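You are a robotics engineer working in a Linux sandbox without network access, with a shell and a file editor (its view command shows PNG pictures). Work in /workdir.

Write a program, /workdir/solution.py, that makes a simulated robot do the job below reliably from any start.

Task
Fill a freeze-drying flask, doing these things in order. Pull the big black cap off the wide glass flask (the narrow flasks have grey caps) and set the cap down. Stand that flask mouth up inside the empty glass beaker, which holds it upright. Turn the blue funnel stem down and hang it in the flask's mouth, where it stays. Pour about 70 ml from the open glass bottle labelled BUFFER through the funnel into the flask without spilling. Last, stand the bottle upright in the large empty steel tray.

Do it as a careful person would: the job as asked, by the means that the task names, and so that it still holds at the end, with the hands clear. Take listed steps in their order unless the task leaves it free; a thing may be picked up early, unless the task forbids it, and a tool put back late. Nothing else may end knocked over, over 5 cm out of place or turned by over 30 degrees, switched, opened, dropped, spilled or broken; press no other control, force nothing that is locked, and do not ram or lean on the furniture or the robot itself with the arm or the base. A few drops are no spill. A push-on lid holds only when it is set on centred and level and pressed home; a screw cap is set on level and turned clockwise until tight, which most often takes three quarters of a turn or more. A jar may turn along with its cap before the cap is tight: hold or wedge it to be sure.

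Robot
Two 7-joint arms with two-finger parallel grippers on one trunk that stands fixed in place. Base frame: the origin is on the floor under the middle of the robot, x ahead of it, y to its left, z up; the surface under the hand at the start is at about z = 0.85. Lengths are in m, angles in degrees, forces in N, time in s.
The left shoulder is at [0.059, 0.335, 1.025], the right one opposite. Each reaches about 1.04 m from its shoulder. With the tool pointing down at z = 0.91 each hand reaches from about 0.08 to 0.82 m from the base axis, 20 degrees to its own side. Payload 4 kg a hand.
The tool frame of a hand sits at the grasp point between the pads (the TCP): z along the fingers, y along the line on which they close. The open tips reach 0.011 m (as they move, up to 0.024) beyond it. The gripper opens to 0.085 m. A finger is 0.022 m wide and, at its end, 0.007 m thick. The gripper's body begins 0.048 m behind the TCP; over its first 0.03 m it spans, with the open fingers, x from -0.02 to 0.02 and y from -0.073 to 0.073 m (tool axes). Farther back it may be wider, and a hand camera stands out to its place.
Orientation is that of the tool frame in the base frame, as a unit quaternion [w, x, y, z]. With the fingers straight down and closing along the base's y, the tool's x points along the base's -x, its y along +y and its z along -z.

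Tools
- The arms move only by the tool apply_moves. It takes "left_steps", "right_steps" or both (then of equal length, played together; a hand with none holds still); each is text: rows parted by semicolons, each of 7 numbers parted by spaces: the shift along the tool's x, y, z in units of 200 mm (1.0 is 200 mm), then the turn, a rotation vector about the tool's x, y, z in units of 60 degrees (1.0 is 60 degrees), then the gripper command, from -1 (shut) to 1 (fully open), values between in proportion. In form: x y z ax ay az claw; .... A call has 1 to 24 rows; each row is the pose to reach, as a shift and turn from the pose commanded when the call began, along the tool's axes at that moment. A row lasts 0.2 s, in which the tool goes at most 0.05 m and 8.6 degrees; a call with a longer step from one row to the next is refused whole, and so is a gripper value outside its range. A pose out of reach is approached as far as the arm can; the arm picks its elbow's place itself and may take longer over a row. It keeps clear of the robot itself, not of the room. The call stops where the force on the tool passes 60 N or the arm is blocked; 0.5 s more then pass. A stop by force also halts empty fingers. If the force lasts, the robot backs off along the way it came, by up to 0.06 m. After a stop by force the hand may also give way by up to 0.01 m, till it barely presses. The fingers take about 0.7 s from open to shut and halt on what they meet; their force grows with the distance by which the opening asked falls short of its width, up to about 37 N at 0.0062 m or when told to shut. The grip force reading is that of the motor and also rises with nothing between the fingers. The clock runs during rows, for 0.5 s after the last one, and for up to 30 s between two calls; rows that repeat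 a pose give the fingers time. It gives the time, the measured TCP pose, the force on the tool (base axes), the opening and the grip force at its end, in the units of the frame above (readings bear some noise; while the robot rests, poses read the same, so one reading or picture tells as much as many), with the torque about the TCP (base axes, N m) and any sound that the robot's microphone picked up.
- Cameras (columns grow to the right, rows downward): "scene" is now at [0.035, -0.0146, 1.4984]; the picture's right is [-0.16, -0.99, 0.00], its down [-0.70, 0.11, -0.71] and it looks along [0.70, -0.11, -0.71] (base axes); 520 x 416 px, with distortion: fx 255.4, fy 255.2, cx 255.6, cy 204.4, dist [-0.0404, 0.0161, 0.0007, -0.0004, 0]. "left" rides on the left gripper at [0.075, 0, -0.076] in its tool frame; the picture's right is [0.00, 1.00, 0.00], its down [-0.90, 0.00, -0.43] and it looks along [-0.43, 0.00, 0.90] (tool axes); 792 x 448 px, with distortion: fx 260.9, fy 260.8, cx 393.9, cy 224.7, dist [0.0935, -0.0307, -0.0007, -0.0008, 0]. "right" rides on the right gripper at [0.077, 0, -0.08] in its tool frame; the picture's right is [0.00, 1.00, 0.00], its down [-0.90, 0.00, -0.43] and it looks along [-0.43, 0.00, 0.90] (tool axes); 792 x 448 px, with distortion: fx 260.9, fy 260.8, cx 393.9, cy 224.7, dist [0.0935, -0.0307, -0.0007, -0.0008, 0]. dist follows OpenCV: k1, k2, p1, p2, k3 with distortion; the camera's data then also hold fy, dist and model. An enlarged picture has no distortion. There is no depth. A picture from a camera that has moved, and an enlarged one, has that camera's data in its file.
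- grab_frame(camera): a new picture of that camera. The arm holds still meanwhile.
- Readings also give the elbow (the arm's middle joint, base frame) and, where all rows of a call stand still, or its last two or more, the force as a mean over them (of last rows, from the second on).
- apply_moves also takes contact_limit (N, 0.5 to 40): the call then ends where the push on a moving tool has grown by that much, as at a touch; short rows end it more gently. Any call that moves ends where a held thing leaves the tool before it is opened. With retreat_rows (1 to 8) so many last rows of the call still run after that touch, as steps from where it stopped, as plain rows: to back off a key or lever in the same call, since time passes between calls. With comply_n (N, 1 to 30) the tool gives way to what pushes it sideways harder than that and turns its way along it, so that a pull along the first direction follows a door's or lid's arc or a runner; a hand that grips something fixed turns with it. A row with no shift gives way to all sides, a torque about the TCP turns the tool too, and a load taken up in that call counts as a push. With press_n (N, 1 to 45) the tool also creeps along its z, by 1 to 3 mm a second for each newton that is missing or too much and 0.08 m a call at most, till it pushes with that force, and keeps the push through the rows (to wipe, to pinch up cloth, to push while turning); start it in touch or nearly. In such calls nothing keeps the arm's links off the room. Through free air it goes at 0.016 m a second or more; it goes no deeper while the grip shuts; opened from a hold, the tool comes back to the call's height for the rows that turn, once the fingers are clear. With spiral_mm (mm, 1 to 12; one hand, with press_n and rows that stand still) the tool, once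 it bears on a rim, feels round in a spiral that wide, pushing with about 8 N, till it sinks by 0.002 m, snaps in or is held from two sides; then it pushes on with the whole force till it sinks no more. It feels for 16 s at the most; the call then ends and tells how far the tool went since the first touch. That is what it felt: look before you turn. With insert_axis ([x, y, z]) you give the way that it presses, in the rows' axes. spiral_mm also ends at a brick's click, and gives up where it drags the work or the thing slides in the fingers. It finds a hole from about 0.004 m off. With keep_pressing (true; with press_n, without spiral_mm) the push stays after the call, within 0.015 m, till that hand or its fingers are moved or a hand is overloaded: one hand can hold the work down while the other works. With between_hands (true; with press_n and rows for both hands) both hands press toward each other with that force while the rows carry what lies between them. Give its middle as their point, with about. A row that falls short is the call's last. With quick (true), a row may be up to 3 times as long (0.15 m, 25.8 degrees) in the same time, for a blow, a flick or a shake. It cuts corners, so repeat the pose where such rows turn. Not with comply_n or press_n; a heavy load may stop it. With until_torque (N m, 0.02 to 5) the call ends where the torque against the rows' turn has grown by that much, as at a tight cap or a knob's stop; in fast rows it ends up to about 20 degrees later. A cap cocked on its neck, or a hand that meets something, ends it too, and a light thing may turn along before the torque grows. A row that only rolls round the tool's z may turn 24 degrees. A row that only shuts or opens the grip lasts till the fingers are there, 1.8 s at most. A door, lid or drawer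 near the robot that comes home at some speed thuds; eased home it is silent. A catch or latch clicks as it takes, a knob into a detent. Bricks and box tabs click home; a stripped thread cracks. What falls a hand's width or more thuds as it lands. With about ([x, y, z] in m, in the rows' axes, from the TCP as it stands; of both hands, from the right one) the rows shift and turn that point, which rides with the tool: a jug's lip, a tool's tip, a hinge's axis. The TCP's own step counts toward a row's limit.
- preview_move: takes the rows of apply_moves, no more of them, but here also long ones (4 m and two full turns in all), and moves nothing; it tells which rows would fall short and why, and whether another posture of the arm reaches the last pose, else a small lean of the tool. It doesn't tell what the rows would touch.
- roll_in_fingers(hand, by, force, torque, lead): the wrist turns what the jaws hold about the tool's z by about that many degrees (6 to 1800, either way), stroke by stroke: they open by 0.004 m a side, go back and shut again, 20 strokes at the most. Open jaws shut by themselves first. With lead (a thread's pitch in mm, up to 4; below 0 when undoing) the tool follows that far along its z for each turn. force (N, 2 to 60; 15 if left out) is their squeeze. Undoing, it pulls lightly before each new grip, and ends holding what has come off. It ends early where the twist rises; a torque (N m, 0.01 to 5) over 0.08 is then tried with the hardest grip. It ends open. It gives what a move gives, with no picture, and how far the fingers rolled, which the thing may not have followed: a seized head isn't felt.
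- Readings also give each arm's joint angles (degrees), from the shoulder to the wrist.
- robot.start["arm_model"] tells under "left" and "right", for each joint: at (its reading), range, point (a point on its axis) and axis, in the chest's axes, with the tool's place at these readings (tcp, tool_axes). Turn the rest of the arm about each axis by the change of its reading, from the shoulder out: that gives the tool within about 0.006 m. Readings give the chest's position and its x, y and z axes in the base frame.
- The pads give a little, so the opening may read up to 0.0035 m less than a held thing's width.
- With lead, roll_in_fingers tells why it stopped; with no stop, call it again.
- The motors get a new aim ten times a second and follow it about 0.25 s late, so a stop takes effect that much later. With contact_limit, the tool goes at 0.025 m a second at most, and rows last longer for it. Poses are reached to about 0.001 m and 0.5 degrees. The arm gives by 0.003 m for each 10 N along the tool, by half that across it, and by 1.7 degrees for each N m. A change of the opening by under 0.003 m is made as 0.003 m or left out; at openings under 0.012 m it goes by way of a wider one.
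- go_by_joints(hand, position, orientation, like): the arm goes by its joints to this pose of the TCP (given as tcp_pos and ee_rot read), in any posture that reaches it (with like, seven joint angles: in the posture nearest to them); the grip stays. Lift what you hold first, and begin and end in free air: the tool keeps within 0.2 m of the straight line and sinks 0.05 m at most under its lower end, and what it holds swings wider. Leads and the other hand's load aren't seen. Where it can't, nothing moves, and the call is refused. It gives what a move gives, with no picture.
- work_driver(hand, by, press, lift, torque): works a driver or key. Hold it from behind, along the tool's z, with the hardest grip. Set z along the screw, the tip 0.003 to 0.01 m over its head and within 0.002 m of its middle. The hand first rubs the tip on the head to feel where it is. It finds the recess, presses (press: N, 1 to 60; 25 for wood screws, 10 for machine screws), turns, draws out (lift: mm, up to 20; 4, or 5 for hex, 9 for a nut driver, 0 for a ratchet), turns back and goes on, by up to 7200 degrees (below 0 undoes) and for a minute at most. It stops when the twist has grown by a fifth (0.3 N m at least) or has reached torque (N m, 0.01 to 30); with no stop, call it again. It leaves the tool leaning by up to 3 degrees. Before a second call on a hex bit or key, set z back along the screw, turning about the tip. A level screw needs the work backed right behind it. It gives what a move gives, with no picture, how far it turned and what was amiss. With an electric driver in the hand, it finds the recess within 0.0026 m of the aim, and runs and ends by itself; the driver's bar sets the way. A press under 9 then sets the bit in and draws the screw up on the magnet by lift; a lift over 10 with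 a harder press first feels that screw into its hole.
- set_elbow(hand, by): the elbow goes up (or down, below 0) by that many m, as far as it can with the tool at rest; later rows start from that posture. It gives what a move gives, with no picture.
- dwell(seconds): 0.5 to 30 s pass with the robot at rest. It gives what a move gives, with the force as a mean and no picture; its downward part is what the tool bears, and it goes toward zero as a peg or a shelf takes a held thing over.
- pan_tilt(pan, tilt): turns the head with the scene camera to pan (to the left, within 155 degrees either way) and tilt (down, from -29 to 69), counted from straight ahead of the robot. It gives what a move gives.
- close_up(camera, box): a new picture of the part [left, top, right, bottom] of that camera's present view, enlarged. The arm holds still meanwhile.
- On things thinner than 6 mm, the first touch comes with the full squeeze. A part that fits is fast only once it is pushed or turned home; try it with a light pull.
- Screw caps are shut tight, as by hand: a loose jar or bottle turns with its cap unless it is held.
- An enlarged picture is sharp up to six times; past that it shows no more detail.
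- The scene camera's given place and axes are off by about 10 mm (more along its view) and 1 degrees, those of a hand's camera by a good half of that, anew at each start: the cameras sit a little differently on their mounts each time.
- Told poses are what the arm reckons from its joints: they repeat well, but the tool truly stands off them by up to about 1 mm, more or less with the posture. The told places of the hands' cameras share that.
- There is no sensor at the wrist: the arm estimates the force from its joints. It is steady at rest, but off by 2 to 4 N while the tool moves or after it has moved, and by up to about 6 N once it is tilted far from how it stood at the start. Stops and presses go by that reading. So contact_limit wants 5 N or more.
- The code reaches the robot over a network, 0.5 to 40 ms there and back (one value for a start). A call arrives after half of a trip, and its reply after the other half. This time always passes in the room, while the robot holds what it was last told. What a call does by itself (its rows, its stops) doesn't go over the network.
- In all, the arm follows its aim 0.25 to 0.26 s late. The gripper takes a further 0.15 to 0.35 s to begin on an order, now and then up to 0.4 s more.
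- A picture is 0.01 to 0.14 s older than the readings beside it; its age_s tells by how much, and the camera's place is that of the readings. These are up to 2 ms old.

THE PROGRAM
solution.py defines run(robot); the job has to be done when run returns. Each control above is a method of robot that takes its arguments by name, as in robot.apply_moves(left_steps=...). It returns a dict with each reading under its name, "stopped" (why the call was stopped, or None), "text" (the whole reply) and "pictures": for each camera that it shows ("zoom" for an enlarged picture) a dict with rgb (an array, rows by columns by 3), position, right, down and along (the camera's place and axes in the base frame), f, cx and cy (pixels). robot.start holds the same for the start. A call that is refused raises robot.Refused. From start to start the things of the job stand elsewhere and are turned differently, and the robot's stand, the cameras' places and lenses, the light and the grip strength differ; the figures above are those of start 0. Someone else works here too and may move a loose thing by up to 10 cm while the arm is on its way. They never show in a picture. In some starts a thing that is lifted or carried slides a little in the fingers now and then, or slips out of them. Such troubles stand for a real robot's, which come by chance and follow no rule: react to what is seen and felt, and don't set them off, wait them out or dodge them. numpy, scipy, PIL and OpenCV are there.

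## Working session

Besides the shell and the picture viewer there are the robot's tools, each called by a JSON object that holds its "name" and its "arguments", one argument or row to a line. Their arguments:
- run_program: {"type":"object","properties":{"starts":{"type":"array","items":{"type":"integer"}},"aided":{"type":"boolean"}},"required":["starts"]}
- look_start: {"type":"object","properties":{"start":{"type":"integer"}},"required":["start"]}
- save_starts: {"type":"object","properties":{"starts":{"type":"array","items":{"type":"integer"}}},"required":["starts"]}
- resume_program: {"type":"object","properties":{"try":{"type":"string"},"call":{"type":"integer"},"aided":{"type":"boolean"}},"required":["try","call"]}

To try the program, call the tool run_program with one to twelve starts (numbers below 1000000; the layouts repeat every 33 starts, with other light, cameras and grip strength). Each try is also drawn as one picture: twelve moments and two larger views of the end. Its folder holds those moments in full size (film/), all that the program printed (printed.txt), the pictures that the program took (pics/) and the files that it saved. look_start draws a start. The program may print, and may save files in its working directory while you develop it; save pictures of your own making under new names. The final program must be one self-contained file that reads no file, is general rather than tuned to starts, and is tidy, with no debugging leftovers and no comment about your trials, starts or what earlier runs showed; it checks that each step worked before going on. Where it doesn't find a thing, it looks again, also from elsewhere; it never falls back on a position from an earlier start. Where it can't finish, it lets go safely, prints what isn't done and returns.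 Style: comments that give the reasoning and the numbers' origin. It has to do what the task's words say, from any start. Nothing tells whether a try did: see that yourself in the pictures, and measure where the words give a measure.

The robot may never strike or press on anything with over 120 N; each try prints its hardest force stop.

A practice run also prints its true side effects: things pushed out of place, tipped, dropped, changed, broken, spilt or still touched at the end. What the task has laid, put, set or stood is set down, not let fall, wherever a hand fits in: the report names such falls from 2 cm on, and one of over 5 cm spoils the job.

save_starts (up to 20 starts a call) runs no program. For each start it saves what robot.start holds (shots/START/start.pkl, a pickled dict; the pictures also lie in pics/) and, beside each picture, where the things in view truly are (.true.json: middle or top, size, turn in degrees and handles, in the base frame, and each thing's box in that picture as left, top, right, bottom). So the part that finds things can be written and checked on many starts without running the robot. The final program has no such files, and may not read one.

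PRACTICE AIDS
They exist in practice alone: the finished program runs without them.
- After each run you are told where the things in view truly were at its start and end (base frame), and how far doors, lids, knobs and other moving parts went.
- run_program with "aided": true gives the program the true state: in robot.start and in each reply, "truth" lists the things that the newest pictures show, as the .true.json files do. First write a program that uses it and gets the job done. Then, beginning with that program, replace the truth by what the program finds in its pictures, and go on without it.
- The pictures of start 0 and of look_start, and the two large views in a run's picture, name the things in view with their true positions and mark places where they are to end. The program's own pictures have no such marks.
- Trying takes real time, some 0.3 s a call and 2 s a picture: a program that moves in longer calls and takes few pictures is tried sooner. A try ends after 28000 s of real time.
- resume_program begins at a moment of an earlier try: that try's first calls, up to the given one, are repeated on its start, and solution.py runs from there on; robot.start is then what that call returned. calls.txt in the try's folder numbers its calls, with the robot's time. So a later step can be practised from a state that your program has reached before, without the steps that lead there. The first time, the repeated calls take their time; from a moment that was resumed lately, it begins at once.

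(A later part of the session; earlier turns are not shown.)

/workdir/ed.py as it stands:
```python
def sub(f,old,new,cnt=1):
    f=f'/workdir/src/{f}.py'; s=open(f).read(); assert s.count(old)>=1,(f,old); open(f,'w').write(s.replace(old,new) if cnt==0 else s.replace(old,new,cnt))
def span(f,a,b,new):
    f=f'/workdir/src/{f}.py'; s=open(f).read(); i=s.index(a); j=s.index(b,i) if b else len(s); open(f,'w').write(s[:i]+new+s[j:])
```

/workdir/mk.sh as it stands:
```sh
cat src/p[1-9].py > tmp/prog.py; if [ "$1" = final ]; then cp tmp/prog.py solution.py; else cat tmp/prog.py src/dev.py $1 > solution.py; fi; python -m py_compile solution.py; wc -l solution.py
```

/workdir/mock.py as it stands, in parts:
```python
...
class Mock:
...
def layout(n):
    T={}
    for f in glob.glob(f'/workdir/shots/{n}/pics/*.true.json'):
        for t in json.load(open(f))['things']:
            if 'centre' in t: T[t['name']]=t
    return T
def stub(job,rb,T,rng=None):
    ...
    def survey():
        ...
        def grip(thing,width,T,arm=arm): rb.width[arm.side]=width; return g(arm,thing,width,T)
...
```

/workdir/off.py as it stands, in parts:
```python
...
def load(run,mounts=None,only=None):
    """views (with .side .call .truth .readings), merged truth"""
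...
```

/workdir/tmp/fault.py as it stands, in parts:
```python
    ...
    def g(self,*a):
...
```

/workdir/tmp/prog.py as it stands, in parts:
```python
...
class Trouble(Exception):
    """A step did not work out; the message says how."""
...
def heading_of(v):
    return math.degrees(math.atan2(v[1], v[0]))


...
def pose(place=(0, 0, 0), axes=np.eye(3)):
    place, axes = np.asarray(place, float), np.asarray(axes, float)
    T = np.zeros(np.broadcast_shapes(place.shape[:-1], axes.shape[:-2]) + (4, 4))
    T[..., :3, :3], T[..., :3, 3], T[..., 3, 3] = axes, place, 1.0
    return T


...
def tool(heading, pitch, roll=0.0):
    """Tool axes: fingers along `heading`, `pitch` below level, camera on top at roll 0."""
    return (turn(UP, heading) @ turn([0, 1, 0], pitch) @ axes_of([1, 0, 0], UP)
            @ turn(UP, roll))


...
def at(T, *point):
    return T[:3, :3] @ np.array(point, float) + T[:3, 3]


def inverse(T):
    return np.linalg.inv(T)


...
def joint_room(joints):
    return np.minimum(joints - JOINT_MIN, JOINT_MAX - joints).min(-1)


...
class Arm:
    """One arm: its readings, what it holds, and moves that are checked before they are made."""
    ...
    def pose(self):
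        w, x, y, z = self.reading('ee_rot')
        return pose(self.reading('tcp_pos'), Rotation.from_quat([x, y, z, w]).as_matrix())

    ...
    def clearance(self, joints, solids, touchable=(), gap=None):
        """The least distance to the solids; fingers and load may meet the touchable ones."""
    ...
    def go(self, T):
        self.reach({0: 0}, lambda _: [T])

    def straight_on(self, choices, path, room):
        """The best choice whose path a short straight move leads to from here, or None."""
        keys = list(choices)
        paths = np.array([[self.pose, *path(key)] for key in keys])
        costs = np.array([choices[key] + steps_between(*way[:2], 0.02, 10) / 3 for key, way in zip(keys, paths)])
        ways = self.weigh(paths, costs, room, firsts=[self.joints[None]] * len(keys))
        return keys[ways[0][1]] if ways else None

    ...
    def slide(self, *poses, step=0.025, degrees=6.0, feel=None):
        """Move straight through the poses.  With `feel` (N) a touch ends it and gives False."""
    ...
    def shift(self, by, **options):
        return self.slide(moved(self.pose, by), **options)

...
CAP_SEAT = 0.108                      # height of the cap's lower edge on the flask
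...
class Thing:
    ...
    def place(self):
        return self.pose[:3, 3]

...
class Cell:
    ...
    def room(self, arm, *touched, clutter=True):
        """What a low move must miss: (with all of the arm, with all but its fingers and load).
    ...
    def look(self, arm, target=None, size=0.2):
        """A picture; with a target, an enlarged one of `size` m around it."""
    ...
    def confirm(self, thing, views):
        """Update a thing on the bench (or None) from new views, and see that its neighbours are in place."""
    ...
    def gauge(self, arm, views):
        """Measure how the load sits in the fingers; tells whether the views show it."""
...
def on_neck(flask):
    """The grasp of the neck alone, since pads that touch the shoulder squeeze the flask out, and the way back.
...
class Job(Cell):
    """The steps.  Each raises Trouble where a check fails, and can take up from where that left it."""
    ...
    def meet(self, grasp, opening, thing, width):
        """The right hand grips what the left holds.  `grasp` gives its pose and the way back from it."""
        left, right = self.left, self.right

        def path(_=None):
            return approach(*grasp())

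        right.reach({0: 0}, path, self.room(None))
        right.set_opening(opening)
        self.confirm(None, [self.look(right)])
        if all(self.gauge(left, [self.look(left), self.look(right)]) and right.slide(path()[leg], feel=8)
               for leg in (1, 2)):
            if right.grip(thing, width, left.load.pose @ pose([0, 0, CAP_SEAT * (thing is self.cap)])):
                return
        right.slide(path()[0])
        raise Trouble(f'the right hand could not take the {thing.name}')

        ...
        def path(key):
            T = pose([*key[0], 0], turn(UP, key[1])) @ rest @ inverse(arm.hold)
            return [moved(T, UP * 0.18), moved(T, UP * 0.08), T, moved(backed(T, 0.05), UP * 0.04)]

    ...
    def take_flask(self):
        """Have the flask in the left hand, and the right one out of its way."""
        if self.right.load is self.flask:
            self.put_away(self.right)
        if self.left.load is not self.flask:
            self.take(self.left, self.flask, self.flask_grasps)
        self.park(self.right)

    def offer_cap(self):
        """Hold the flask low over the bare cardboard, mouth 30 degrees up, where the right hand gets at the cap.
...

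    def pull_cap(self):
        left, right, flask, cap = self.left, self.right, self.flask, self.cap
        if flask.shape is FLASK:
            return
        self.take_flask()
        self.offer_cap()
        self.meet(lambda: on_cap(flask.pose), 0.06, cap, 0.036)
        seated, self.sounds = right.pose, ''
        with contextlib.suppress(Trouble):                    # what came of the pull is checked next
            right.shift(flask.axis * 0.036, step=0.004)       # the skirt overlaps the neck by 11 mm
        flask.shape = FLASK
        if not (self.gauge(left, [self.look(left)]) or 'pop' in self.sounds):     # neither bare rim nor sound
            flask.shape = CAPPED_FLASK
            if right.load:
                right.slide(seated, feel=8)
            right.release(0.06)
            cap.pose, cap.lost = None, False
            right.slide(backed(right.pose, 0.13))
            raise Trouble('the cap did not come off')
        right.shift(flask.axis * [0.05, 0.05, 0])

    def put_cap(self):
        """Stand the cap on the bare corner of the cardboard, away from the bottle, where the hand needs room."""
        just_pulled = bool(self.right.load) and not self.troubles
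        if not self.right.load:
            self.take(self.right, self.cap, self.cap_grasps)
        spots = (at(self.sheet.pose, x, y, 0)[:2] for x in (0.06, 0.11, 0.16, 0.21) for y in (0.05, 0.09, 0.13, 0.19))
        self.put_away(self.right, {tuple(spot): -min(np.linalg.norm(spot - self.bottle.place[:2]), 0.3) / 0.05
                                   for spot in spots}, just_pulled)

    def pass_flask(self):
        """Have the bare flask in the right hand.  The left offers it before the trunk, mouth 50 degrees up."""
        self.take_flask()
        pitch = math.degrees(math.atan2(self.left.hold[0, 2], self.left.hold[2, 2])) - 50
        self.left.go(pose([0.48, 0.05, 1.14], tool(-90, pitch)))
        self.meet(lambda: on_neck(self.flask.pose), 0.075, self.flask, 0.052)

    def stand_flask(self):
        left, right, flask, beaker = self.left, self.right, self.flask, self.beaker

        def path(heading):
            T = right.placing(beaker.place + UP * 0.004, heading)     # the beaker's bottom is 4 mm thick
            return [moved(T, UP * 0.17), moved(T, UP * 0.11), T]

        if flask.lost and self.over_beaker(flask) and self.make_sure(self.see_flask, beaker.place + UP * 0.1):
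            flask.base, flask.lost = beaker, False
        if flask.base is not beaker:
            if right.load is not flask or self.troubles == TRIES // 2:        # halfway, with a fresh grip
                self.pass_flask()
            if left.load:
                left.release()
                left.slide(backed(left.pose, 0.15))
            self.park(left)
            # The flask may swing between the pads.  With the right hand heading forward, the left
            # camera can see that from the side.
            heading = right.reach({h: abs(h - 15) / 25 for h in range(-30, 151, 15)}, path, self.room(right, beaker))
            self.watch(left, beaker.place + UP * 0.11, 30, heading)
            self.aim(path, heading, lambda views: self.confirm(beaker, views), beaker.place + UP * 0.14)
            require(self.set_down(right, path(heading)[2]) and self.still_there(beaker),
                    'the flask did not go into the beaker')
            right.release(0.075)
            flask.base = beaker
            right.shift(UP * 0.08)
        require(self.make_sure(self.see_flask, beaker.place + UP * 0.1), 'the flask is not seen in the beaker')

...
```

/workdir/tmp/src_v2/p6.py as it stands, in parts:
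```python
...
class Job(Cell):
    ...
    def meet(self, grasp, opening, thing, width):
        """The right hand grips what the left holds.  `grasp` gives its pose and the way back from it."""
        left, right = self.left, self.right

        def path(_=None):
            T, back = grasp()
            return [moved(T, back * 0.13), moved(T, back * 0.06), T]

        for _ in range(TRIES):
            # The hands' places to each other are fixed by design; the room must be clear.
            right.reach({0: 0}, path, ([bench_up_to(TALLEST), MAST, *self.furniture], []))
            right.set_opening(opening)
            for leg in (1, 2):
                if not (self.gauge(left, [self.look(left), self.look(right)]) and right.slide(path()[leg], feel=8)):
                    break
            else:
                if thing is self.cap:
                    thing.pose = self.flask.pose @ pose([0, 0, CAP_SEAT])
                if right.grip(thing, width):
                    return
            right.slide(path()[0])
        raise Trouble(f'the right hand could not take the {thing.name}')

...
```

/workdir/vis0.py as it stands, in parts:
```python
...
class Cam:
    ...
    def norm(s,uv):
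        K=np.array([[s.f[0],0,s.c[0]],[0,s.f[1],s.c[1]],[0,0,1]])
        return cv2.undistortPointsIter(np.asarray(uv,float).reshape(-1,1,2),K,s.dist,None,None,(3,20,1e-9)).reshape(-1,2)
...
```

{"name": "run_program", "arguments": {
  "starts": [1,2,3,4,6,7,8,9],
  "aided": true
}}

```text
start 1: the program ran to its end; ended at 221 s after 95 calls; force stops 0; side effects: wide flask is still touched; picture: runs/028_start1/film.png
truly, at the start (base frame, m): wide glass flask middle [0.76, 0.02, 0.885], turned -116.0 degrees; lab beaker middle [0.423, 0.029, 0.897], turned 151.0 degrees; funnel middle [0.369, 0.285, 0.912], turned 54.0 degrees; lab bottle middle [0.551, -0.145, 0.918], turned -88.0 degrees; steel instrument tray top [0.494, -0.328, 0.851], turned -76.0 degrees; steel instrument tray middle [0.494, -0.328, 0.861], turned -76.0 degrees
truly, at the end (base frame, m): wide glass flask middle [0.304, 0.559, 1.214], turned -104.0 degrees; lab beaker middle [0.423, 0.029, 0.897], turned 151.0 degrees; funnel middle [0.369, 0.285, 0.912], turned 54.0 degrees; lab bottle middle [0.551, -0.145, 0.918], turned -88.0 degrees; steel instrument tray top [0.494, -0.328, 0.851], turned -76.0 degrees; black flask cap middle [0.684, -0.247, 0.881], turned 16.0 degrees; cap middle [0.63, -0.42, 0.863], turned -90.0 degrees; steel instrument tray middle [0.494, -0.328, 0.861], turned -76.0 degrees; valve knob middle [0.734, 0.082, 0.869], turned to -0.0 degrees (shut 0.0, open 180.0); short-port rubber valve middle [0.935, -0.021, 0.869], turned -119.0 degrees; freeze dryer door middle [0.736, -0.602, 1.03], turned to 0.0 degrees (shut 0.0, open 115.0); narrow glass flask middle [0.887, 0.043, 0.875], turned -99.0 degrees; valve knob middle [0.975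, -0.05, 0.869], turned to 0.0 degrees (shut 0.0, open 180.0); long-port rubber valve middle [0.713, 0.124, 0.869], turned -170.0 degrees; narrow glass flask middle [0.865, 0.084, 0.875], turned -95.0 degrees; grey flask cap middle [0.974, 0.031, 0.88], turned -99.0 degrees
truly, parts that move: valve knob turns from 0 (shut) to 180 (open) degrees: -0 at the start, -0 to -0 on the way, -0 at the end; front carton flap turns from 0 (shut) to 180 (open) degrees: 104 at the start, 104 to 104 on the way, 104 at the end; valve knob turns from 0 (shut) to 180 (open) degrees: -0 at the start, -0 to -0 on the way, -0 at the end; valve knob turns from 0 (shut) to 180 (open) degrees: 0 at the start, 0 to 0 on the way, 0 at the end; freeze dryer door turns from 0 (shut) to 115 (open) degrees: 0 at the start, 0 to 0 on the way, 0 at the end
faults ['M', 'Z']
  <fault M @60>Trouble: the black cap slipped out of the right hand @63.
  [75 hunt black cap None]cut
real 244 cpu 35 calls 95 refused 0

start 2: the program ran to its end; ended at 234 s after 94 calls; force stops 0; side effects: wide flask is still touched; picture: runs/028_start2/film.png
truly, at the start (base frame, m): wide glass flask middle [0.71, 0.02, 0.885], turned -116.0 degrees; lab beaker middle [0.431, -0.061, 0.897], turned -151.0 degrees; funnel middle [0.409, 0.165, 0.912], turned -171.0 degrees; lab bottle middle [0.463, -0.458, 0.918], turned -130.0 degrees; steel instrument tray top [0.411, -0.269, 0.851], turned 151.0 degrees; steel instrument tray middle [0.411, -0.269, 0.861], turned 151.0 degrees; cap middle [0.58, -0.42, 0.863], turned -90.0 degrees; long-port rubber valve middle [0.663, 0.124, 0.869], turned -170.0 degrees; valve knob middle [0.684, 0.082, 0.869], turned to -0.0 degrees (shut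 0.0, open 180.0)
truly, at the end (base frame, m): wide glass flask middle [0.302, 0.56, 1.216], turned -100.0 degrees; lab beaker middle [0.431, -0.061, 0.897], turned -151.0 degrees; funnel middle [0.409, 0.165, 0.912], turned -171.0 degrees; lab bottle middle [0.463, -0.458, 0.918], turned -130.0 degrees; steel instrument tray top [0.411, -0.269, 0.851], turned 151.0 degrees; black flask cap middle [0.593, -0.164, 0.881], turned -154.0 degrees; steel instrument tray middle [0.411, -0.269, 0.861], turned 151.0 degrees; valve knob middle [0.684, 0.082, 0.869], turned to -0.0 degrees (shut 0.0, open 180.0); cap middle [0.58, -0.42, 0.863], turned -90.0 degrees; long-port rubber valve middle [0.663, 0.124, 0.869], turned -170.0 degrees; narrow glass flask middle [0.837, 0.043, 0.875], turned -99.0 degrees; narrow glass flask middle [0.815, 0.084, 0.875], turned -95.0 degrees; short-port rubber valve middle [0.885, -0.021, 0.869], turned -119.0 degrees; valve knob middle [0.925, -0.05, 0.869], turned to 0.0 degrees (shut 0.0, open 180.0); narrow glass flask middle [0.808, 0.128, 0.875], turned -89.0 degrees; grey flask cap middle [0.924, 0.031, 0.88], turned -99.0 degrees
truly, parts that move: valve knob turns from 0 (shut) to 180 (open) degrees: -0 at the start, -0 to -0 on the way, -0 at the end; freeze dryer door turns from 0 (shut) to 115 (open) degrees: 0 at the start, 0 to 0 on the way, 0 at the end; front carton flap turns from 0 (shut) to 180 (open) degrees: 104 at the start, 104 to 104 on the way, 104 at the end; back carton flap turns from 0 (shut) to 180 (open) degrees: 104 at the start, 104 to 104 on the way, 104 at the end; valve knob turns from 0 (shut) to 180 (open) degrees: -0 at the start, -0 to -0 on the way, -0 at the end; valve knob turns from 0 (shut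) to 180 (open) degrees: 0 at the start, 0 to 0 on the way, 0 at the end
faults ['M', 'Z']
  <fault M @59>  heard 60 thud
Trouble: the black cap slipped out of the right hand @62.
  [74 hunt black cap None]cut
real 253 cpu 50 calls 94 refused 0

start 3: the program ran to its end; ended at 218 s after 93 calls; force stops 0; side effects: wide flask is still touched; picture: runs/028_start3/film.png
truly, at the start (base frame, m): wide glass flask middle [0.76, 0.07, 0.885], turned -116.0 degrees; lab beaker middle [0.475, -0.058, 0.897], turned -77.0 degrees; funnel middle [0.429, 0.162, 0.912], turned 170.0 degrees; lab bottle middle [0.533, -0.246, 0.918], turned 91.0 degrees; steel instrument tray top [0.378, -0.264, 0.851], turned 64.0 degrees; steel instrument tray middle [0.378, -0.264, 0.861], turned 64.0 degrees
truly, at the end (base frame, m): wide glass flask middle [0.304, 0.559, 1.218], turned -104.0 degrees; lab beaker middle [0.475, -0.058, 0.897], turned -77.0 degrees; funnel middle [0.429, 0.162, 0.912], turned 170.0 degrees; lab bottle middle [0.533, -0.246, 0.918], turned 91.0 degrees; steel instrument tray top [0.378, -0.264, 0.851], turned 64.0 degrees; black flask cap middle [0.68, -0.124, 0.881], turned 7.0 degrees; cap middle [0.63, -0.37, 0.863], turned -90.0 degrees; valve knob middle [0.734, 0.132, 0.869], turned to -0.0 degrees (shut 0.0, open 180.0); long-port rubber valve middle [0.713, 0.174, 0.869], turned -170.0 degrees; steel instrument tray middle [0.378, -0.264, 0.861], turned 64.0 degrees; narrow glass flask middle [0.887, 0.093, 0.875], turned -99.0 degrees; short-port rubber valve middle [0.935, 0.029, 0.869], turned -119.0 degrees; narrow glass flask middle [0.865, 0.134, 0.875], turned -95.0 degrees; valve knob middle [0.975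, 0.0, 0.869], turned to 0.0 degrees (shut 0.0, open 180.0); narrow glass flask middle [0.858, 0.178, 0.875], turned -89.0 degrees; grey flask cap middle [0.974, 0.081, 0.88], turned -99.0 degrees
truly, parts that move: valve knob turns from 0 (shut) to 180 (open) degrees: -0 at the start, -0 to -0 on the way, -0 at the end; front carton flap turns from 0 (shut) to 180 (open) degrees: 104 at the start, 104 to 104 on the way, 104 at the end; back carton flap turns from 0 (shut) to 180 (open) degrees: 104 at the start, 104 to 104 on the way, 104 at the end; freeze dryer door turns from 0 (shut) to 115 (open) degrees: 0 at the start, 0 to 0 on the way, 0 at the end; valve knob turns from 0 (shut) to 180 (open) degrees: -0 at the start, -0 to -0 on the way, -0 at the end; valve knob turns from 0 (shut) to 180 (open) degrees: 0 at the start, 0 to 0 on the way, 0 at the end
faults ['M', 'Z']
  <fault M @59>Trouble: the black cap slipped out of the right hand @62.
  [73 hunt black cap None]cut
real 257 cpu 42 calls 93 refused 0

start 4: the program ran to its end; ended at 215 s after 94 calls; force stops 0; side effects: wide flask is still touched; picture: runs/028_start4/film.png
truly, at the start (base frame, m): wide glass flask middle [0.76, 0.12, 0.885], turned -116.0 degrees; lab beaker middle [0.472, 0.286, 0.897], turned 64.0 degrees; funnel middle [0.391, 0.156, 0.912], turned -176.0 degrees; lab bottle middle [0.528, -0.133, 0.918], turned -37.0 degrees; steel instrument tray top [0.436, -0.297, 0.851], turned 165.0 degrees; steel instrument tray middle [0.436, -0.297, 0.861], turned 165.0 degrees; cap middle [0.63, -0.32, 0.863], turned -90.0 degrees
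truly, at the end (base frame, m): wide glass flask middle [0.303, 0.56, 1.218], turned -105.0 degrees; lab beaker middle [0.472, 0.286, 0.897], turned 64.0 degrees; funnel middle [0.391, 0.156, 0.912], turned -176.0 degrees; lab bottle middle [0.528, -0.133, 0.918], turned -37.0 degrees; steel instrument tray top [0.436, -0.297, 0.851], turned 165.0 degrees; black flask cap middle [0.635, -0.145, 0.881], turned 1.0 degrees; cap middle [0.63, -0.32, 0.863], turned -90.0 degrees; steel instrument tray middle [0.436, -0.297, 0.861], turned 165.0 degrees; valve knob middle [0.734, 0.182, 0.869], turned to -0.0 degrees (shut 0.0, open 180.0); freeze dryer door middle [0.736, -0.502, 1.03], turned to 0.0 degrees (shut 0.0, open 115.0); long-port rubber valve middle [0.713, 0.224, 0.869], turned -170.0 degrees; short-port rubber valve middle [0.935, 0.079, 0.869], turned -119.0 degrees; narrow glass flask middle [0.887, 0.143, 0.875], turned -99.0 degrees; valve knob middle [0.975, 0.05, 0.869], turned to 0.0 degrees (shut 0.0, open 180.0); narrow glass flask middle [0.865, 0.184, 0.875], turned -95.0 degrees; grey flask cap middle [0.974, 0.131, 0.88], turned -99.0 degrees
truly, parts that move: valve knob turns from 0 (shut) to 180 (open) degrees: -0 at the start, -0 to -0 on the way, -0 at the end; freeze dryer door turns from 0 (shut) to 115 (open) degrees: 0 at the start, 0 to 0 on the way, 0 at the end; valve knob turns from 0 (shut) to 180 (open) degrees: -0 at the start, -0 to -0 on the way, -0 at the end; valve knob turns from 0 (shut) to 180 (open) degrees: 0 at the start, 0 to 0 on the way, 0 at the end; cool key slides from 0 (shut) to 2 (open) mm: -0 at the start, -0 to -0 on the way, -0 at the end; vacuum key slides from 0 (shut) to 2 (open) mm: -0 at the start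, -0 to -0 on the way, -0 at the end; freeze dryer power switch turns from 11 (shut) to -11 (open) degrees: 11 at the start, 11 to 11 on the way, 11 at the end
faults ['M', 'Z']
  <fault M @59>Trouble: the black cap slipped out of the right hand @62.
  [73 hunt black cap None]cut
real 234 cpu 34 calls 94 refused 0

start 6: the program ran to its end; ended at 212 s after 94 calls; force stops 0; side effects: wide flask is still touched; picture: runs/028_start6/film.png
truly, at the start (base frame, m): wide glass flask middle [0.81, 0.07, 0.885], turned -116.0 degrees; lab beaker middle [0.59, -0.207, 0.897], turned -95.0 degrees; funnel middle [0.476, 0.17, 0.912], turned 95.0 degrees; lab bottle middle [0.508, -0.395, 0.918], turned -111.0 degrees; steel instrument tray top [0.43, -0.195, 0.851], turned 61.0 degrees; steel instrument tray middle [0.43, -0.195, 0.861], turned 61.0 degrees
truly, at the end (base frame, m): wide glass flask middle [0.302, 0.56, 1.218], turned -105.0 degrees; lab beaker middle [0.59, -0.207, 0.897], turned -95.0 degrees; funnel middle [0.476, 0.17, 0.912], turned 95.0 degrees; lab bottle middle [0.508, -0.395, 0.918], turned -111.0 degrees; steel instrument tray top [0.43, -0.195, 0.851], turned 61.0 degrees; black flask cap middle [0.688, -0.155, 0.881], turned -78.0 degrees; cap middle [0.68, -0.37, 0.863], turned -90.0 degrees; steel instrument tray middle [0.43, -0.195, 0.861], turned 61.0 degrees; valve knob middle [0.784, 0.132, 0.869], turned to -0.0 degrees (shut 0.0, open 180.0); long-port rubber valve middle [0.763, 0.174, 0.869], turned -170.0 degrees; narrow glass flask middle [0.937, 0.093, 0.875], turned -99.0 degrees; short-port rubber valve middle [0.985, 0.029, 0.869], turned -119.0 degrees; narrow glass flask middle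 [0.915, 0.134, 0.875], turned -95.0 degrees; valve knob middle [1.025, 0.0, 0.869], turned to 0.0 degrees (shut 0.0, open 180.0); narrow glass flask middle [0.908, 0.178, 0.875], turned -89.0 degrees; freeze dryer door middle [0.786, -0.552, 1.03], turned to 0.0 degrees (shut 0.0, open 115.0)
truly, parts that move: valve knob turns from 0 (shut) to 180 (open) degrees: -0 at the start, -0 to -0 on the way, -0 at the end; front carton flap turns from 0 (shut) to 180 (open) degrees: 104 at the start, 104 to 104 on the way, 104 at the end; freeze dryer door turns from 0 (shut) to 115 (open) degrees: 0 at the start, 0 to 0 on the way, 0 at the end; valve knob turns from 0 (shut) to 180 (open) degrees: -0 at the start, -0 to -0 on the way, -0 at the end; valve knob turns from 0 (shut) to 180 (open) degrees: 0 at the start, 0 to 0 on the way, 0 at the end
faults ['M', 'Z']
  <fault M @59>  heard 60 thud
Trouble: the black cap slipped out of the right hand @62.
  [74 hunt black cap None]cut
real 218 cpu 30 calls 94 refused 0

start 7: the program ran to its end; ended at 225 s after 96 calls; force stops 0; side effects: wide flask is still touched; picture: runs/028_start7/film.png
truly, at the start (base frame, m): wide glass flask middle [0.81, 0.07, 0.885], turned -116.0 degrees; lab beaker middle [0.493, -0.057, 0.897], turned -174.0 degrees; funnel middle [0.528, 0.063, 0.912], turned 2.0 degrees; lab bottle middle [0.488, -0.427, 0.918], turned 98.0 degrees; steel instrument tray top [0.492, -0.233, 0.851], turned 14.0 degrees; steel instrument tray middle [0.492, -0.233, 0.861], turned 14.0 degrees; long-port rubber valve middle [0.763, 0.174, 0.869], turned -170.0 degrees; valve knob middle [0.784, 0.132, 0.869], turned to -0.0 degrees (shut 0.0, open 180.0)
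truly, at the end (base frame, m): wide glass flask middle [0.298, 0.562, 1.218], turned 36.0 degrees; lab beaker middle [0.493, -0.057, 0.897], turned -174.0 degrees; funnel middle [0.528, 0.063, 0.912], turned 2.0 degrees; lab bottle middle [0.488, -0.427, 0.918], turned 98.0 degrees; steel instrument tray top [0.492, -0.233, 0.851], turned 14.0 degrees; black flask cap middle [0.685, -0.195, 0.881], turned 13.0 degrees; cap middle [0.68, -0.37, 0.863], turned -90.0 degrees; steel instrument tray middle [0.492, -0.233, 0.861], turned 14.0 degrees; valve knob middle [0.784, 0.132, 0.869], turned to -0.0 degrees (shut 0.0, open 180.0); freeze dryer door middle [0.786, -0.552, 1.03], turned to 0.0 degrees (shut 0.0, open 115.0); long-port rubber valve middle [0.763, 0.174, 0.869], turned -170.0 degrees; short-port rubber valve middle [0.985, 0.029, 0.869], turned -119.0 degrees; narrow glass flask middle [0.937, 0.093, 0.875], turned -99.0 degrees; valve knob middle [1.025, 0.0, 0.869], turned to 0.0 degrees (shut 0.0, open 180.0); narrow glass flask middle [0.915, 0.134, 0.875], turned -95.0 degrees; grey flask cap middle [1.024, 0.081, 0.88], turned -99.0 degrees
truly, parts that move: valve knob turns from 0 (shut) to 180 (open) degrees: -0 at the start, -0 to -0 on the way, -0 at the end; front carton flap turns from 0 (shut) to 180 (open) degrees: 104 at the start, 104 to 104 on the way, 104 at the end; back carton flap turns from 0 (shut) to 180 (open) degrees: 104 at the start, 104 to 104 on the way, 104 at the end; freeze dryer door turns from 0 (shut) to 115 (open) degrees: 0 at the start, 0 to 0 on the way, 0 at the end; valve knob turns from 0 (shut) to 180 (open) degrees: -0 at the start, -0 to -0 on the way, -0 at the end; valve knob turns from 0 (shut) to 180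 (open) degrees: 0 at the start, 0 to 0 on the way, 0 at the end; cool key slides from 0 (shut) to 2 (open) mm: -0 at the start, -0 to -0 on the way, -0 at the end
faults ['N', 'Z']
  <fault N @60>Trouble: the black cap slipped out of the right hand @63.
  [76 hunt black cap None]cut
real 234 cpu 32 calls 96 refused 0

start 8: the program ran to its end; ended at 230 s after 102 calls; force stops 0; side effects: wide flask is still touched; picture: runs/028_start8/film.png
truly, at the start (base frame, m): wide glass flask middle [0.76, 0.07, 0.885], turned -116.0 degrees; lab beaker middle [0.391, -0.028, 0.897], turned 146.0 degrees; funnel middle [0.429, 0.298, 0.912], turned -128.0 degrees; lab bottle middle [0.517, -0.207, 0.918], turned 59.0 degrees; steel instrument tray top [0.384, -0.407, 0.851], turned 127.0 degrees; long-port rubber valve middle [0.713, 0.174, 0.869], turned -170.0 degrees; valve knob middle [0.734, 0.132, 0.869], turned to -0.0 degrees (shut 0.0, open 180.0); white tabbed stopper middle [0.718, 0.281, 0.865], turned 115.0 degrees; white tabbed stopper middle [0.713, 0.302, 0.862], turned -10.0 degrees; white tabbed stopper middle [0.706, 0.328, 0.863], turned 53.0 degrees; white tabbed stopper middle [0.738, 0.285, 0.863], turned 72.0 degrees; white tabbed stopper middle [0.726, 0.32, 0.863], turned -11.0 degrees; white tabbed stopper middle [0.734, 0.305, 0.863], turned -8.0 degrees; small zip bag middle [0.741, 0.299, 0.86]; white tabbed stopper middle [0.734, 0.337, 0.863], turned 75.0 degrees
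truly, at the end (base frame, m): wide glass flask middle [0.3, 0.563, 1.218], turned -5.0 degrees; lab beaker middle [0.391, -0.028, 0.897], turned 146.0 degrees; funnel middle [0.429, 0.298, 0.912], turned -128.0 degrees; lab bottle middle [0.517, -0.207, 0.918], turned 59.0 degrees; steel instrument tray top [0.384, -0.407, 0.851], turned 127.0 degrees; black flask cap middle [0.643, -0.111, 0.881], turned -179.0 degrees; cap middle [0.63, -0.37, 0.863], turned -90.0 degrees; valve knob middle [0.734, 0.132, 0.869], turned to -0.0 degrees (shut 0.0, open 180.0); long-port rubber valve middle [0.713, 0.174, 0.869], turned -170.0 degrees; narrow glass flask middle [0.887, 0.093, 0.875], turned -99.0 degrees; narrow glass flask middle [0.865, 0.134, 0.875], turned -95.0 degrees; short-port rubber valve middle [0.935, 0.029, 0.869], turned -119.0 degrees; valve knob middle [0.975, 0.0, 0.869], turned to 0.0 degrees (shut 0.0, open 180.0); narrow glass flask middle [0.858, 0.178, 0.875], turned -89.0 degrees; grey flask cap middle [0.974, 0.081, 0.88], turned -99.0 degrees; grey flask cap middle [0.952, 0.128, 0.88], turned -95.0 degrees
truly, parts that move: valve knob turns from 0 (shut) to 180 (open) degrees: -0 at the start, -0 to -0 on the way, -0 at the end; front carton flap turns from 0 (shut) to 180 (open) degrees: 104 at the start, 104 to 104 on the way, 104 at the end; back carton flap turns from 0 (shut) to 180 (open) degrees: 104 at the start, 104 to 104 on the way, 104 at the end; freeze dryer door turns from 0 (shut) to 115 (open) degrees: 0 at the start, 0 to 0 on the way, 0 at the end; valve knob turns from 0 (shut) to 180 (open) degrees: -0 at the start, -0 to -0 on the way, -0 at the end; valve knob turns from 0 (shut) to 180 (open) degrees: 0 at the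 start, 0 to 0 on the way, 0 at the end
faults ['N', 'Z']
  <fault N @60>Trouble: the black cap slipped out of the right hand @63.
  [76 hunt black cap None]cut
real 248 cpu 36 calls 96 refused 6

start 9: the program ran to its end; ended at 234 s after 97 calls; force stops 0; side effects: wide flask is still touched; picture: runs/028_start9/film.png
truly, at the start (base frame, m): wide glass flask middle [0.76, 0.02, 0.885], turned -116.0 degrees; lab beaker middle [0.377, 0.044, 0.897], turned -4.0 degrees; funnel middle [0.53, 0.164, 0.912], turned 139.0 degrees; lab bottle middle [0.526, -0.452, 0.918], turned 121.0 degrees; steel instrument tray top [0.39, -0.205, 0.851], turned 85.0 degrees; steel instrument tray middle [0.39, -0.205, 0.861], turned 85.0 degrees
truly, at the end (base frame, m): wide glass flask middle [0.304, 0.559, 1.217], turned -99.0 degrees; lab beaker middle [0.377, 0.044, 0.897], turned -4.0 degrees; funnel middle [0.53, 0.164, 0.912], turned 139.0 degrees; lab bottle middle [0.526, -0.452, 0.918], turned 121.0 degrees; steel instrument tray top [0.39, -0.205, 0.851], turned 85.0 degrees; black flask cap middle [0.664, -0.193, 0.881], turned 25.0 degrees; cap middle [0.63, -0.42, 0.863], turned -90.0 degrees; steel instrument tray middle [0.39, -0.205, 0.861], turned 85.0 degrees; valve knob middle [0.734, 0.082, 0.869], turned to -0.0 degrees (shut 0.0, open 180.0); long-port rubber valve middle [0.713, 0.124, 0.869], turned -170.0 degrees; narrow glass flask middle [0.887, 0.043, 0.875], turned -99.0 degrees; short-port rubber valve middle [0.935, -0.021, 0.869], turned -119.0 degrees; narrow glass flask middle [0.865, 0.084, 0.875], turned -95.0 degrees; valve knob middle [0.975, -0.05, 0.869], turned to 0.0 degrees (shut 0.0, open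 180.0); narrow glass flask middle [0.858, 0.128, 0.875], turned -89.0 degrees; grey flask cap middle [0.974, 0.031, 0.88], turned -99.0 degrees
truly, parts that move: valve knob turns from 0 (shut) to 180 (open) degrees: -0 at the start, -0 to -0 on the way, -0 at the end; front carton flap turns from 0 (shut) to 180 (open) degrees: 104 at the start, 104 to 104 on the way, 104 at the end; back carton flap turns from 0 (shut) to 180 (open) degrees: 104 at the start, 104 to 104 on the way, 104 at the end; valve knob turns from 0 (shut) to 180 (open) degrees: -0 at the start, -0 to -0 on the way, -0 at the end; valve knob turns from 0 (shut) to 180 (open) degrees: 0 at the start, 0 to 0 on the way, 0 at the end; freeze dryer door turns from 0 (shut) to 115 (open) degrees: 0 at the start, 0 to 0 on the way, 0 at the end
faults ['M', 'Z']
  <fault M @60>  heard 61 thud
Trouble: the black cap slipped out of the right hand @63.
  [77 hunt black cap None]cut
real 262 cpu 45 calls 97 refused 0
```

```bash
cd /workdir && cat > t_cap.py <<'EOF'
from off import *
for f in sorted(sum((glob.glob(f'runs/{a}*/log.pkl') for a in sys.argv[1:]),[])):
    L=pickle.load(open(f,'rb')); F=L[0].get('fits',[]); g={}; truth={}; tr={}
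    for i,e in enumerate(L,1):
        for t in e['reply'].get('truth') or []:
            if t['name']=='black flask cap' and 'centre' in t: truth=t['centre']
        tr[i]=truth
    for x in F:
        if x['name']=='CAP' and 'settle' in x['by']: g.setdefault(x['n'],[]).append(x)
    out=[]
    for n,xs in g.items():
        if len(xs)<8: continue
        xs=[x for x in xs if x['cover'][0]>.45]; xs.sort(key=lambda x:-x['scores'][0])
        if not xs: continue
        b=xs[0]; c=at(b['T'],0,0,.027); o=[x for x in xs if np.linalg.norm(at(x['T'],0,0,.027)-c)>.05]
        s=f"@{n} v{len(b['views'])} {b['scores'][0]:.2f} at {c.round(2)[:2]} ax{b['T'][2,2]:.1f}"
        if tr[n]: s+=f" err{np.linalg.norm(c-tr[n])*1000:.0f}"
        if o: s+=f" next {o[0]['scores'][0]:.2f} at {at(o[0]['T'],0,0,.027).round(2)[:2]}"
        out.append(s)
    if out: print(f[5:-8],'\n    '.join(out[:7]))
EOF
python t_cap.py 028 026 025 024 021 020 019
```

```text
020_start131 @70 v2 0.64 at [ 0.75 -0.02] ax1.0 err4 next 0.39 at [0.88 0.08]
021_start214 @69 v2 0.61 at [ 0.75 -0.11] ax1.0 err3 next 0.46 at [ 0.92 -0.03]
024_start1325 @67 v3 0.43 at [0.7  0.16] ax-0.4 next 0.26 at [0.52 0.22]
    @91 v3 0.32 at [0.7  0.17] ax1.0 next 0.31 at [ 0.28 -0.07]
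    @113 v2 0.30 at [0.69 0.13] ax0.1 next 0.24 at [ 0.27 -0.02]
    @138 v3 0.37 at [0.7  0.16] ax-0.4 next 0.23 at [0.5  0.21]
024_start1328 @69 v2 0.68 at [ 0.81 -0.07] ax1.0 next 0.41 at [0.91 0.03]
    @89 v2 0.67 at [ 0.81 -0.07] ax1.0 next 0.40 at [0.92 0.03]
025_start1342 @71 v2 0.64 at [ 0.65 -0.15] ax1.0
026_start2008 @67 v3 0.36 at [0.69 0.13] ax-0.0 next 0.29 at [ 0.3 -0.2]
    @88 v2 0.13 at [ 0.28 -0.85] ax0.1 next 0.07 at [ 0.69 -0.78]
    @97 v3 0.34 at [0.69 0.13] ax0.1 next 0.22 at [0.28 0.01]
    @119 v3 0.15 at [ 0.28 -0.96] ax0.2 next 0.11 at [ 0.28 -0.82]
    @129 v3 0.28 at [0.69 0.13] ax0.0 next 0.24 at [ 0.38 -0.04]
    @151 v2 0.12 at [ 0.69 -0.63] ax0.0 next 0.11 at [ 0.29 -0.85]
    @160 v3 0.32 at [0.69 0.14] ax0.0 next 0.26 at [ 0.28 -0.06]
028_start1 @73 v2 0.60 at [ 0.64 -0.17] ax1.0 err3 next 0.18 at [ 0.61 -0.38]
028_start2 @73 v3 0.63 at [ 0.56 -0.17] ax1.0 err2
028_start3 @71 v2 0.60 at [ 0.66 -0.15] ax-0.4 err5 next 0.16 at [0.44 0.1 ]
028_start4 @71 v2 0.64 at [ 0.6  -0.02] ax1.0 err4 next 0.17 at [ 0.52 -0.13]
028_start6 @72 v2 0.62 at [ 0.66 -0.12] ax1.0 err4
028_start7 @75 v3 0.61 at [ 0.68 -0.17] ax1.0 err3 next 0.23 at [0.52 0.02]
028_start8 @74 v2 0.62 at [ 0.65 -0.14] ax1.0 err1 next 0.17 at [ 0.52 -0.23]
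028_start9 @75 v3 0.57 at [ 0.45 -0.08] ax-0.2 err5
```

```bash
cd /workdir && python - <<'EOF'
from ed import *
span('p6','''        self.confirm(None, [self.look(right)])
        if all(self.gauge(left''','''        right.slide(path()[0])
        raise Trouble(f'the right hand could not''','''        for leg in (1, 2):
            views = [self.look(left), self.look(right)]
            if thing is self.cap:         # that one is low among the things
                self.confirm(None, views)
            if not (self.gauge(left, views) and right.slide(path()[leg], feel=8)):
                break
        else:
            if right.grip(thing, width, left.load.pose @ pose([0, 0, CAP_SEAT * (thing is self.cap)])):
                return
''')
EOF
cat > mock_extra.py <<'EOF'
if '-k' in sys.argv:
    def say(job,s): job.note_moved=str(getattr(job,'note_moved',''))+s
    def so(ch,path,room,arm=job.right,job=job,say=say):
        w=arm.weigh; got=[]
        arm.weigh=lambda *a,**k:(got.append(w(*a,**k)),got[-1])[1]
        k=P.Arm.straight_on(arm,ch,path,room); del arm.weigh
        say(job,f' hop {k and (P.at(P.inverse(job.sheet.pose),*k[0],.854).round(2)[:2].tolist())} {k and round(1000*arm.clearance(got[0][0][2],room[0]).min())} right {1000*job.rc:.0f}'); return k
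    job.right.straight_on=so
    def oc(job=job,say=say):
        P.Job.offer_cap(job); a=job.left; say(job,f' st {P.at(P.inverse(job.sheet.pose),*job.flask.place).round(2).tolist()} {P.heading_of(job.flask.axis):.0f} left {1000*a.clearance(a.ahead,job.room(a)[0]).min():.0f}')
    job.offer_cap=oc
    def meet(*a,job=job):
        s=job.room(None)[0]; ld=job.right.load; P.Job.meet(job,*a); l=job.right.load; job.right.load=None; job.rc=job.right.clearance(job.right.ahead,s,gap=.06).min(); job.right.load=l
    job.meet=meet
    if '-z' in sys.argv: job.stand_flask=job.hang_funnel=job.pour=job.put_bottle=lambda:None
EOF
sh mk.sh && (python mock.py $(seq 0 16) -k -z > tmp/m1.txt 2>&1 & python mock.py $(seq 17 32) -k -z > tmp/m2.txt 2>&1; wait; cat tmp/m1.txt tmp/m2.txt | sed 's/cpu.*//')
```

```text
2043 solution.py
0 ok  st [0.06, 0.25, 0.05] -105 left 40 hop [0.11, 0.05] 42 right 96  t 106 
1 ok  st [0.06, 0.25, 0.05] -90 left 34 hop [0.11, 0.05] 21 right 21  t 109 
2 ok  st [0.06, 0.25, 0.05] -105 left 47 hop [0.16, 0.05] 44 right 74  t 107 
3 ok  st [0.02, 0.3, 0.05] -90 left 37 hop [0.11, 0.05] 41 right 53  t 108 
4 ok  st [0.02, 0.3, 0.05] -90 left 40 hop [0.11, 0.05] 34 right 33  t 105 
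5 ok  st [0.06, 0.25, 0.05] -105 left 40 hop [0.06, 0.05] 38 right 121  t 106 
6 ok  st [0.02, 0.25, 0.05] -90 left 54 hop [0.06, 0.05] 18 right 40  t 106 
7 ok  st [0.02, 0.25, 0.05] -90 left 54 hop [0.06, 0.05] 35 right 61  t 108 
8 ok  st [0.02, 0.3, 0.05] -90 left 37 hop [0.11, 0.05] 39 right 49  t 108 
9 ok  st [0.02, 0.3, 0.05] -105 left 45 hop [0.06, 0.09] 39 right 95  t 109 
10 ok  st [0.02, 0.25, 0.05] -90 left 54 hop [0.06, 0.05] 35 right 61  t 105 
11 ok  st [0.06, 0.25, 0.05] -105 left 37 hop [0.06, 0.05] 38 right 38  t 109 
12 ok  st [0.02, 0.25, 0.05] -90 left 54 hop [0.06, 0.09] 8 right 61  t 108 
13 ok  st [0.06, 0.25, 0.05] -105 left 25 hop [0.11, 0.05] 42 right 75  t 108 
14 ok  st [0.06, 0.25, 0.05] -105 left 40 hop [0.11, 0.05] 42 right 103  t 106 
15 ok  st [0.06, 0.25, 0.05] -105 left 47 hop [0.06, 0.05] 38 right 108  t 109 
16 ok  st [0.02, 0.3, 0.05] -90 left 37 hop [0.11, 0.09] 42 right 54  t 106 
17 ok  st [0.06, 0.25, 0.05] -105 left 47 hop [0.06, 0.05] 38 right 95  t 106 
18 ok  st [0.02, 0.3, 0.05] -105 left 45 hop [0.11, 0.05] 44 right 61  t 109 
19 ok  st [0.02, 0.3, 0.05] -90 left 37 hop [0.11, 0.05] 29 right 29  t 109 
20 ok  st [0.02, 0.3, 0.05] -105 left 45 hop [0.06, 0.13] 25 right 38  t 107 
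21 ok  st [0.02, 0.25, 0.05] -90 left 60 hop [0.11, 0.05] 35 right 49  t 108 
22 ok  st [0.02, 0.3, 0.05] -105 left 45 hop [0.06, 0.09] 37 right 104  t 106 
23 ok  st [0.02, 0.25, 0.05] -90 left 48 hop [0.06, 0.05] 35 right 61  t 108 
24 ok  st [0.02, 0.3, 0.05] -105 left 45 hop [0.11, 0.13] 28 right 44  t 107 
25 ok  st [0.06, 0.25, 0.05] -105 left 40 hop [0.11, 0.05] 42 right 122  t 106 
26 ok  st [0.06, 0.25, 0.05] -90 left 37 hop [0.06, 0.05] 21 right 21  t 106 
27 ok  st [0.1, 0.25, 0.05] -105 left 41 hop [0.16, 0.05] 42 right 87  t 108 
28 ok  st [0.02, 0.25, 0.05] -90 left 60 hop [0.11, 0.05] 38 right 53  t 105 
29 ok  st [0.06, 0.25, 0.05] -90 left 45 hop [0.11, 0.05] 21 right 21  t 108 
30 ok  st [0.02, 0.3, 0.05] -105 left 45 hop [0.06, 0.09] 39 right 85  t 109 
31 ok  st [0.02, 0.3, 0.05] -105 left 45 hop [0.06, 0.09] 35 right 46  t 108 
32 ok  st [0.02, 0.3, 0.05] -105 left 45 hop [0.11, 0.13] 25 right 37  t 106 
```

```bash
cd /workdir && cat > /tmp/t1.py <<'EOF'
import sys; sys.path.insert(0,'/workdir'); sys.argv=['x']
from mock import *
for n in (12,6):
    rb=Mock(n); job=P.Job(rb); stub(job,rb,layout(n)); job.survey(); job.pull_cap(); a=job.right
    w=a.weigh
    def weigh(paths,costs,room,*x,**k):
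        r=w(paths,costs,room,*x,**k)
        print(n,len(r),'bottle',P.at(P.inverse(job.sheet.pose),*job.bottle.place).round(2),'sheet',job.sheet.place.round(2))
        for c,i,t in r[:8]:
            cl=[a.clearance(t,[s]).min() for s in room[0]]
            print('  %.1f base %.1f'%(c,costs[i]),P.at(P.inverse(job.sheet.pose),*paths[i][2][:3,3]).round(2)[:2],round(P.heading_of(paths[i][2][:3,0])),np.argmin(cl),len(cl),'%.0f'%(1000*min(cl)),'slack %.0f'%P.joint_room(t).min())
        return r
    a.weigh=weigh; job.put_cap()
EOF
python /tmp/t1.py
```

```text
12 28 bottle [-0.08 -0.16 -0.  ] sheet [ 0.62 -0.24  0.85]
  -3.6 base -3.4 [0.06 0.09] 75 10 11 8 slack 17
  -3.3 base -2.7 [0.06 0.09] 150 8 11 10 slack 17
  -3.1 base -3.4 [0.06 0.09] 60 10 11 7 slack 17
  -2.0 base -1.4 [0.06 0.09] -30 8 11 10 slack 17
  -1.6 base -0.7 [0.06 0.09] -45 8 11 10 slack 17
  -1.6 base -3.0 [0.06 0.05] 90 8 11 2 slack 24
  -1.6 base -2.7 [0.06 0.05] 75 8 11 3 slack 24
  -1.6 base -2.7 [0.06 0.05] 120 8 11 3 slack 24
6 28 bottle [-0.1  -0.16 -0.  ] sheet [ 0.62 -0.24  0.85]
  -5.4 base -2.7 [0.06 0.05] 45 5 11 18 slack 24
  -5.3 base -3.0 [0.06 0.05] 60 5 11 13 slack 24
  -5.2 base -2.4 [0.06 0.05] 30 5 11 19 slack 24
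  -4.9 base -2.0 [0.06 0.05] 15 5 11 19 slack 24
  -4.9 base -2.7 [0.06 0.05] 135 5 11 12 slack 24
  -4.6 base -3.0 [0.06 0.09] 150 10 11 14 slack 17
  -4.6 base -1.7 [0.06 0.05] 0 5 11 19 slack 24
  -4.2 base -1.4 [0.06 0.05] -15 5 11 19 slack 24
```

```bash
cd /workdir && python - <<'EOF'
from ed import *
span('p6','    def pass_flask(self):','    def stand_flask','')
sub('p6','''                self.pass_flask()
''','''                self.take_flask()
                self.offer_neck()
                self.meet(lambda: on_neck(flask.pose), 0.075, flask, 0.052)
''')
sub('p6','''    def pull_cap(self):''','''    def offer_neck(self):
        """Hold the flask in front of the trunk, mouth 50 degrees up toward the right."""
        left = self.left
        left.go(pose([0.48, 0.05, 1.14], tool(-90, math.degrees(math.atan2(left.hold[0, 2], left.hold[2, 2])) - 50)))

    def pull_cap(self):''')
sub('p6','''        right.shift(flask.axis * [0.05, 0.05, 0])
''','''        right.shift(flask.axis * [0.05, 0.05, 0])             # so that the flask can rise past the cap
        self.offer_neck()
''')
sub('p6','for x in (0.06, 0.11, 0.16, 0.21) for y in (0.05, 0.09, 0.13, 0.19))','for x in (0.05, 0.1, 0.15, 0.2) for y in (0.05, 0.12, 0.19))')
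EOF
sh mk.sh && (python mock.py $(seq 0 16) -k -z > tmp/m1.txt 2>&1 & python mock.py $(seq 17 32) -k -z > tmp/m2.txt 2>&1; wait; cat tmp/m1.txt tmp/m2.txt | sed 's/cpu.*//')
```

```text
2044 solution.py
0 ok  st [0.06, 0.25, 0.05] -105 left 40 hop [0.05, 0.12] 93 right 96  t 112 
1 ok  st [0.06, 0.25, 0.05] -90 left 34 hop [0.1, 0.05] 18 right 21  t 113 
2 ok  st [0.06, 0.25, 0.05] -105 left 47 hop [0.05, 0.12] 39 right 74  t 111 
3 ok  st [0.02, 0.3, 0.05] -90 left 37 hop [0.05, 0.19] 41 right 53  t 112 
4 ok  st [0.02, 0.3, 0.05] -90 left 40 hop [0.1, 0.05] 34 right 33  t 110 
5 ok  st [0.06, 0.25, 0.05] -105 left 40 hop [0.05, 0.12] 103 right 121  t 111 
6 ok  st [0.02, 0.25, 0.05] -90 left 54 hop [0.05, 0.12] 19 right 40  t 110 
7 ok  st [0.02, 0.25, 0.05] -90 left 54 hop [0.05, 0.05] 32 right 61  t 112 
8 ok  st [0.02, 0.3, 0.05] -90 left 37 hop [0.05, 0.19] 39 right 49  t 111 
9 ok  st [0.02, 0.3, 0.05] -105 left 45 hop [0.05, 0.12] 89 right 95  t 114 
10 ok  st [0.02, 0.25, 0.05] -90 left 54 hop [0.05, 0.05] 59 right 61  t 109 
11 ok  st [0.06, 0.25, 0.05] -105 left 37 hop [0.05, 0.19] 39 right 38  t 114 
12 ok  st [0.02, 0.25, 0.05] -90 left 54 hop [0.05, 0.12] 14 right 61  t 113 
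13 ok  st [0.06, 0.25, 0.05] -105 left 25 hop [0.1, 0.05] 103 right 75  t 114 
14 ok  st [0.06, 0.25, 0.05] -105 left 40 hop [0.05, 0.12] 100 right 103  t 111 
15 ok  st [0.06, 0.25, 0.05] -105 left 47 hop [0.05, 0.12] 65 right 108  t 114 
16 ok  st [0.02, 0.3, 0.05] -90 left 37 hop [0.05, 0.19] 42 right 54  t 110 
17 ok  st [0.06, 0.25, 0.05] -105 left 47 hop [0.05, 0.12] 65 right 95  t 110 
18 ok  st [0.02, 0.3, 0.05] -105 left 45 hop [0.05, 0.19] 44 right 61  t 114 
19 ok  st [0.02, 0.3, 0.05] -90 left 37 hop [0.05, 0.19] 29 right 29  t 112 
20 ok  st [0.02, 0.3, 0.05] -105 left 45 hop [0.05, 0.19] 25 right 38  t 111 
21 ok  st [0.02, 0.25, 0.05] -90 left 60 hop [0.05, 0.12] 35 right 49  t 111 
22 ok  st [0.02, 0.3, 0.05] -105 left 45 hop [0.05, 0.19] 62 right 104  t 111 
23 ok  st [0.02, 0.25, 0.05] -90 left 48 hop [0.05, 0.12] 59 right 61  t 112 
24 ok  st [0.02, 0.3, 0.05] -105 left 45 hop [0.05, 0.19] 28 right 44  t 111 
25 ok  st [0.06, 0.25, 0.05] -105 left 40 hop [0.1, 0.05] 103 right 122  t 111 
26 ok  st [0.06, 0.25, 0.05] -90 left 37 hop [0.05, 0.05] 21 right 21  t 111 
27 ok  st [0.1, 0.25, 0.05] -105 left 41 hop [0.1, 0.12] 64 right 87  t 113 
28 ok  st [0.02, 0.25, 0.05] -90 left 60 hop [0.05, 0.19] 38 right 53  t 109 
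29 ok  st [0.06, 0.25, 0.05] -90 left 45 hop [0.1, 0.05] 18 right 21  t 112 
30 ok  st [0.02, 0.3, 0.05] -105 left 45 hop [0.05, 0.19] 62 right 85  t 114 
31 ok  st [0.02, 0.3, 0.05] -105 left 45 hop [0.05, 0.12] 35 right 46  t 113 
32 ok  st [0.02, 0.3, 0.05] -105 left 45 hop [0.1, 0.12] 25 right 37  t 110 
```

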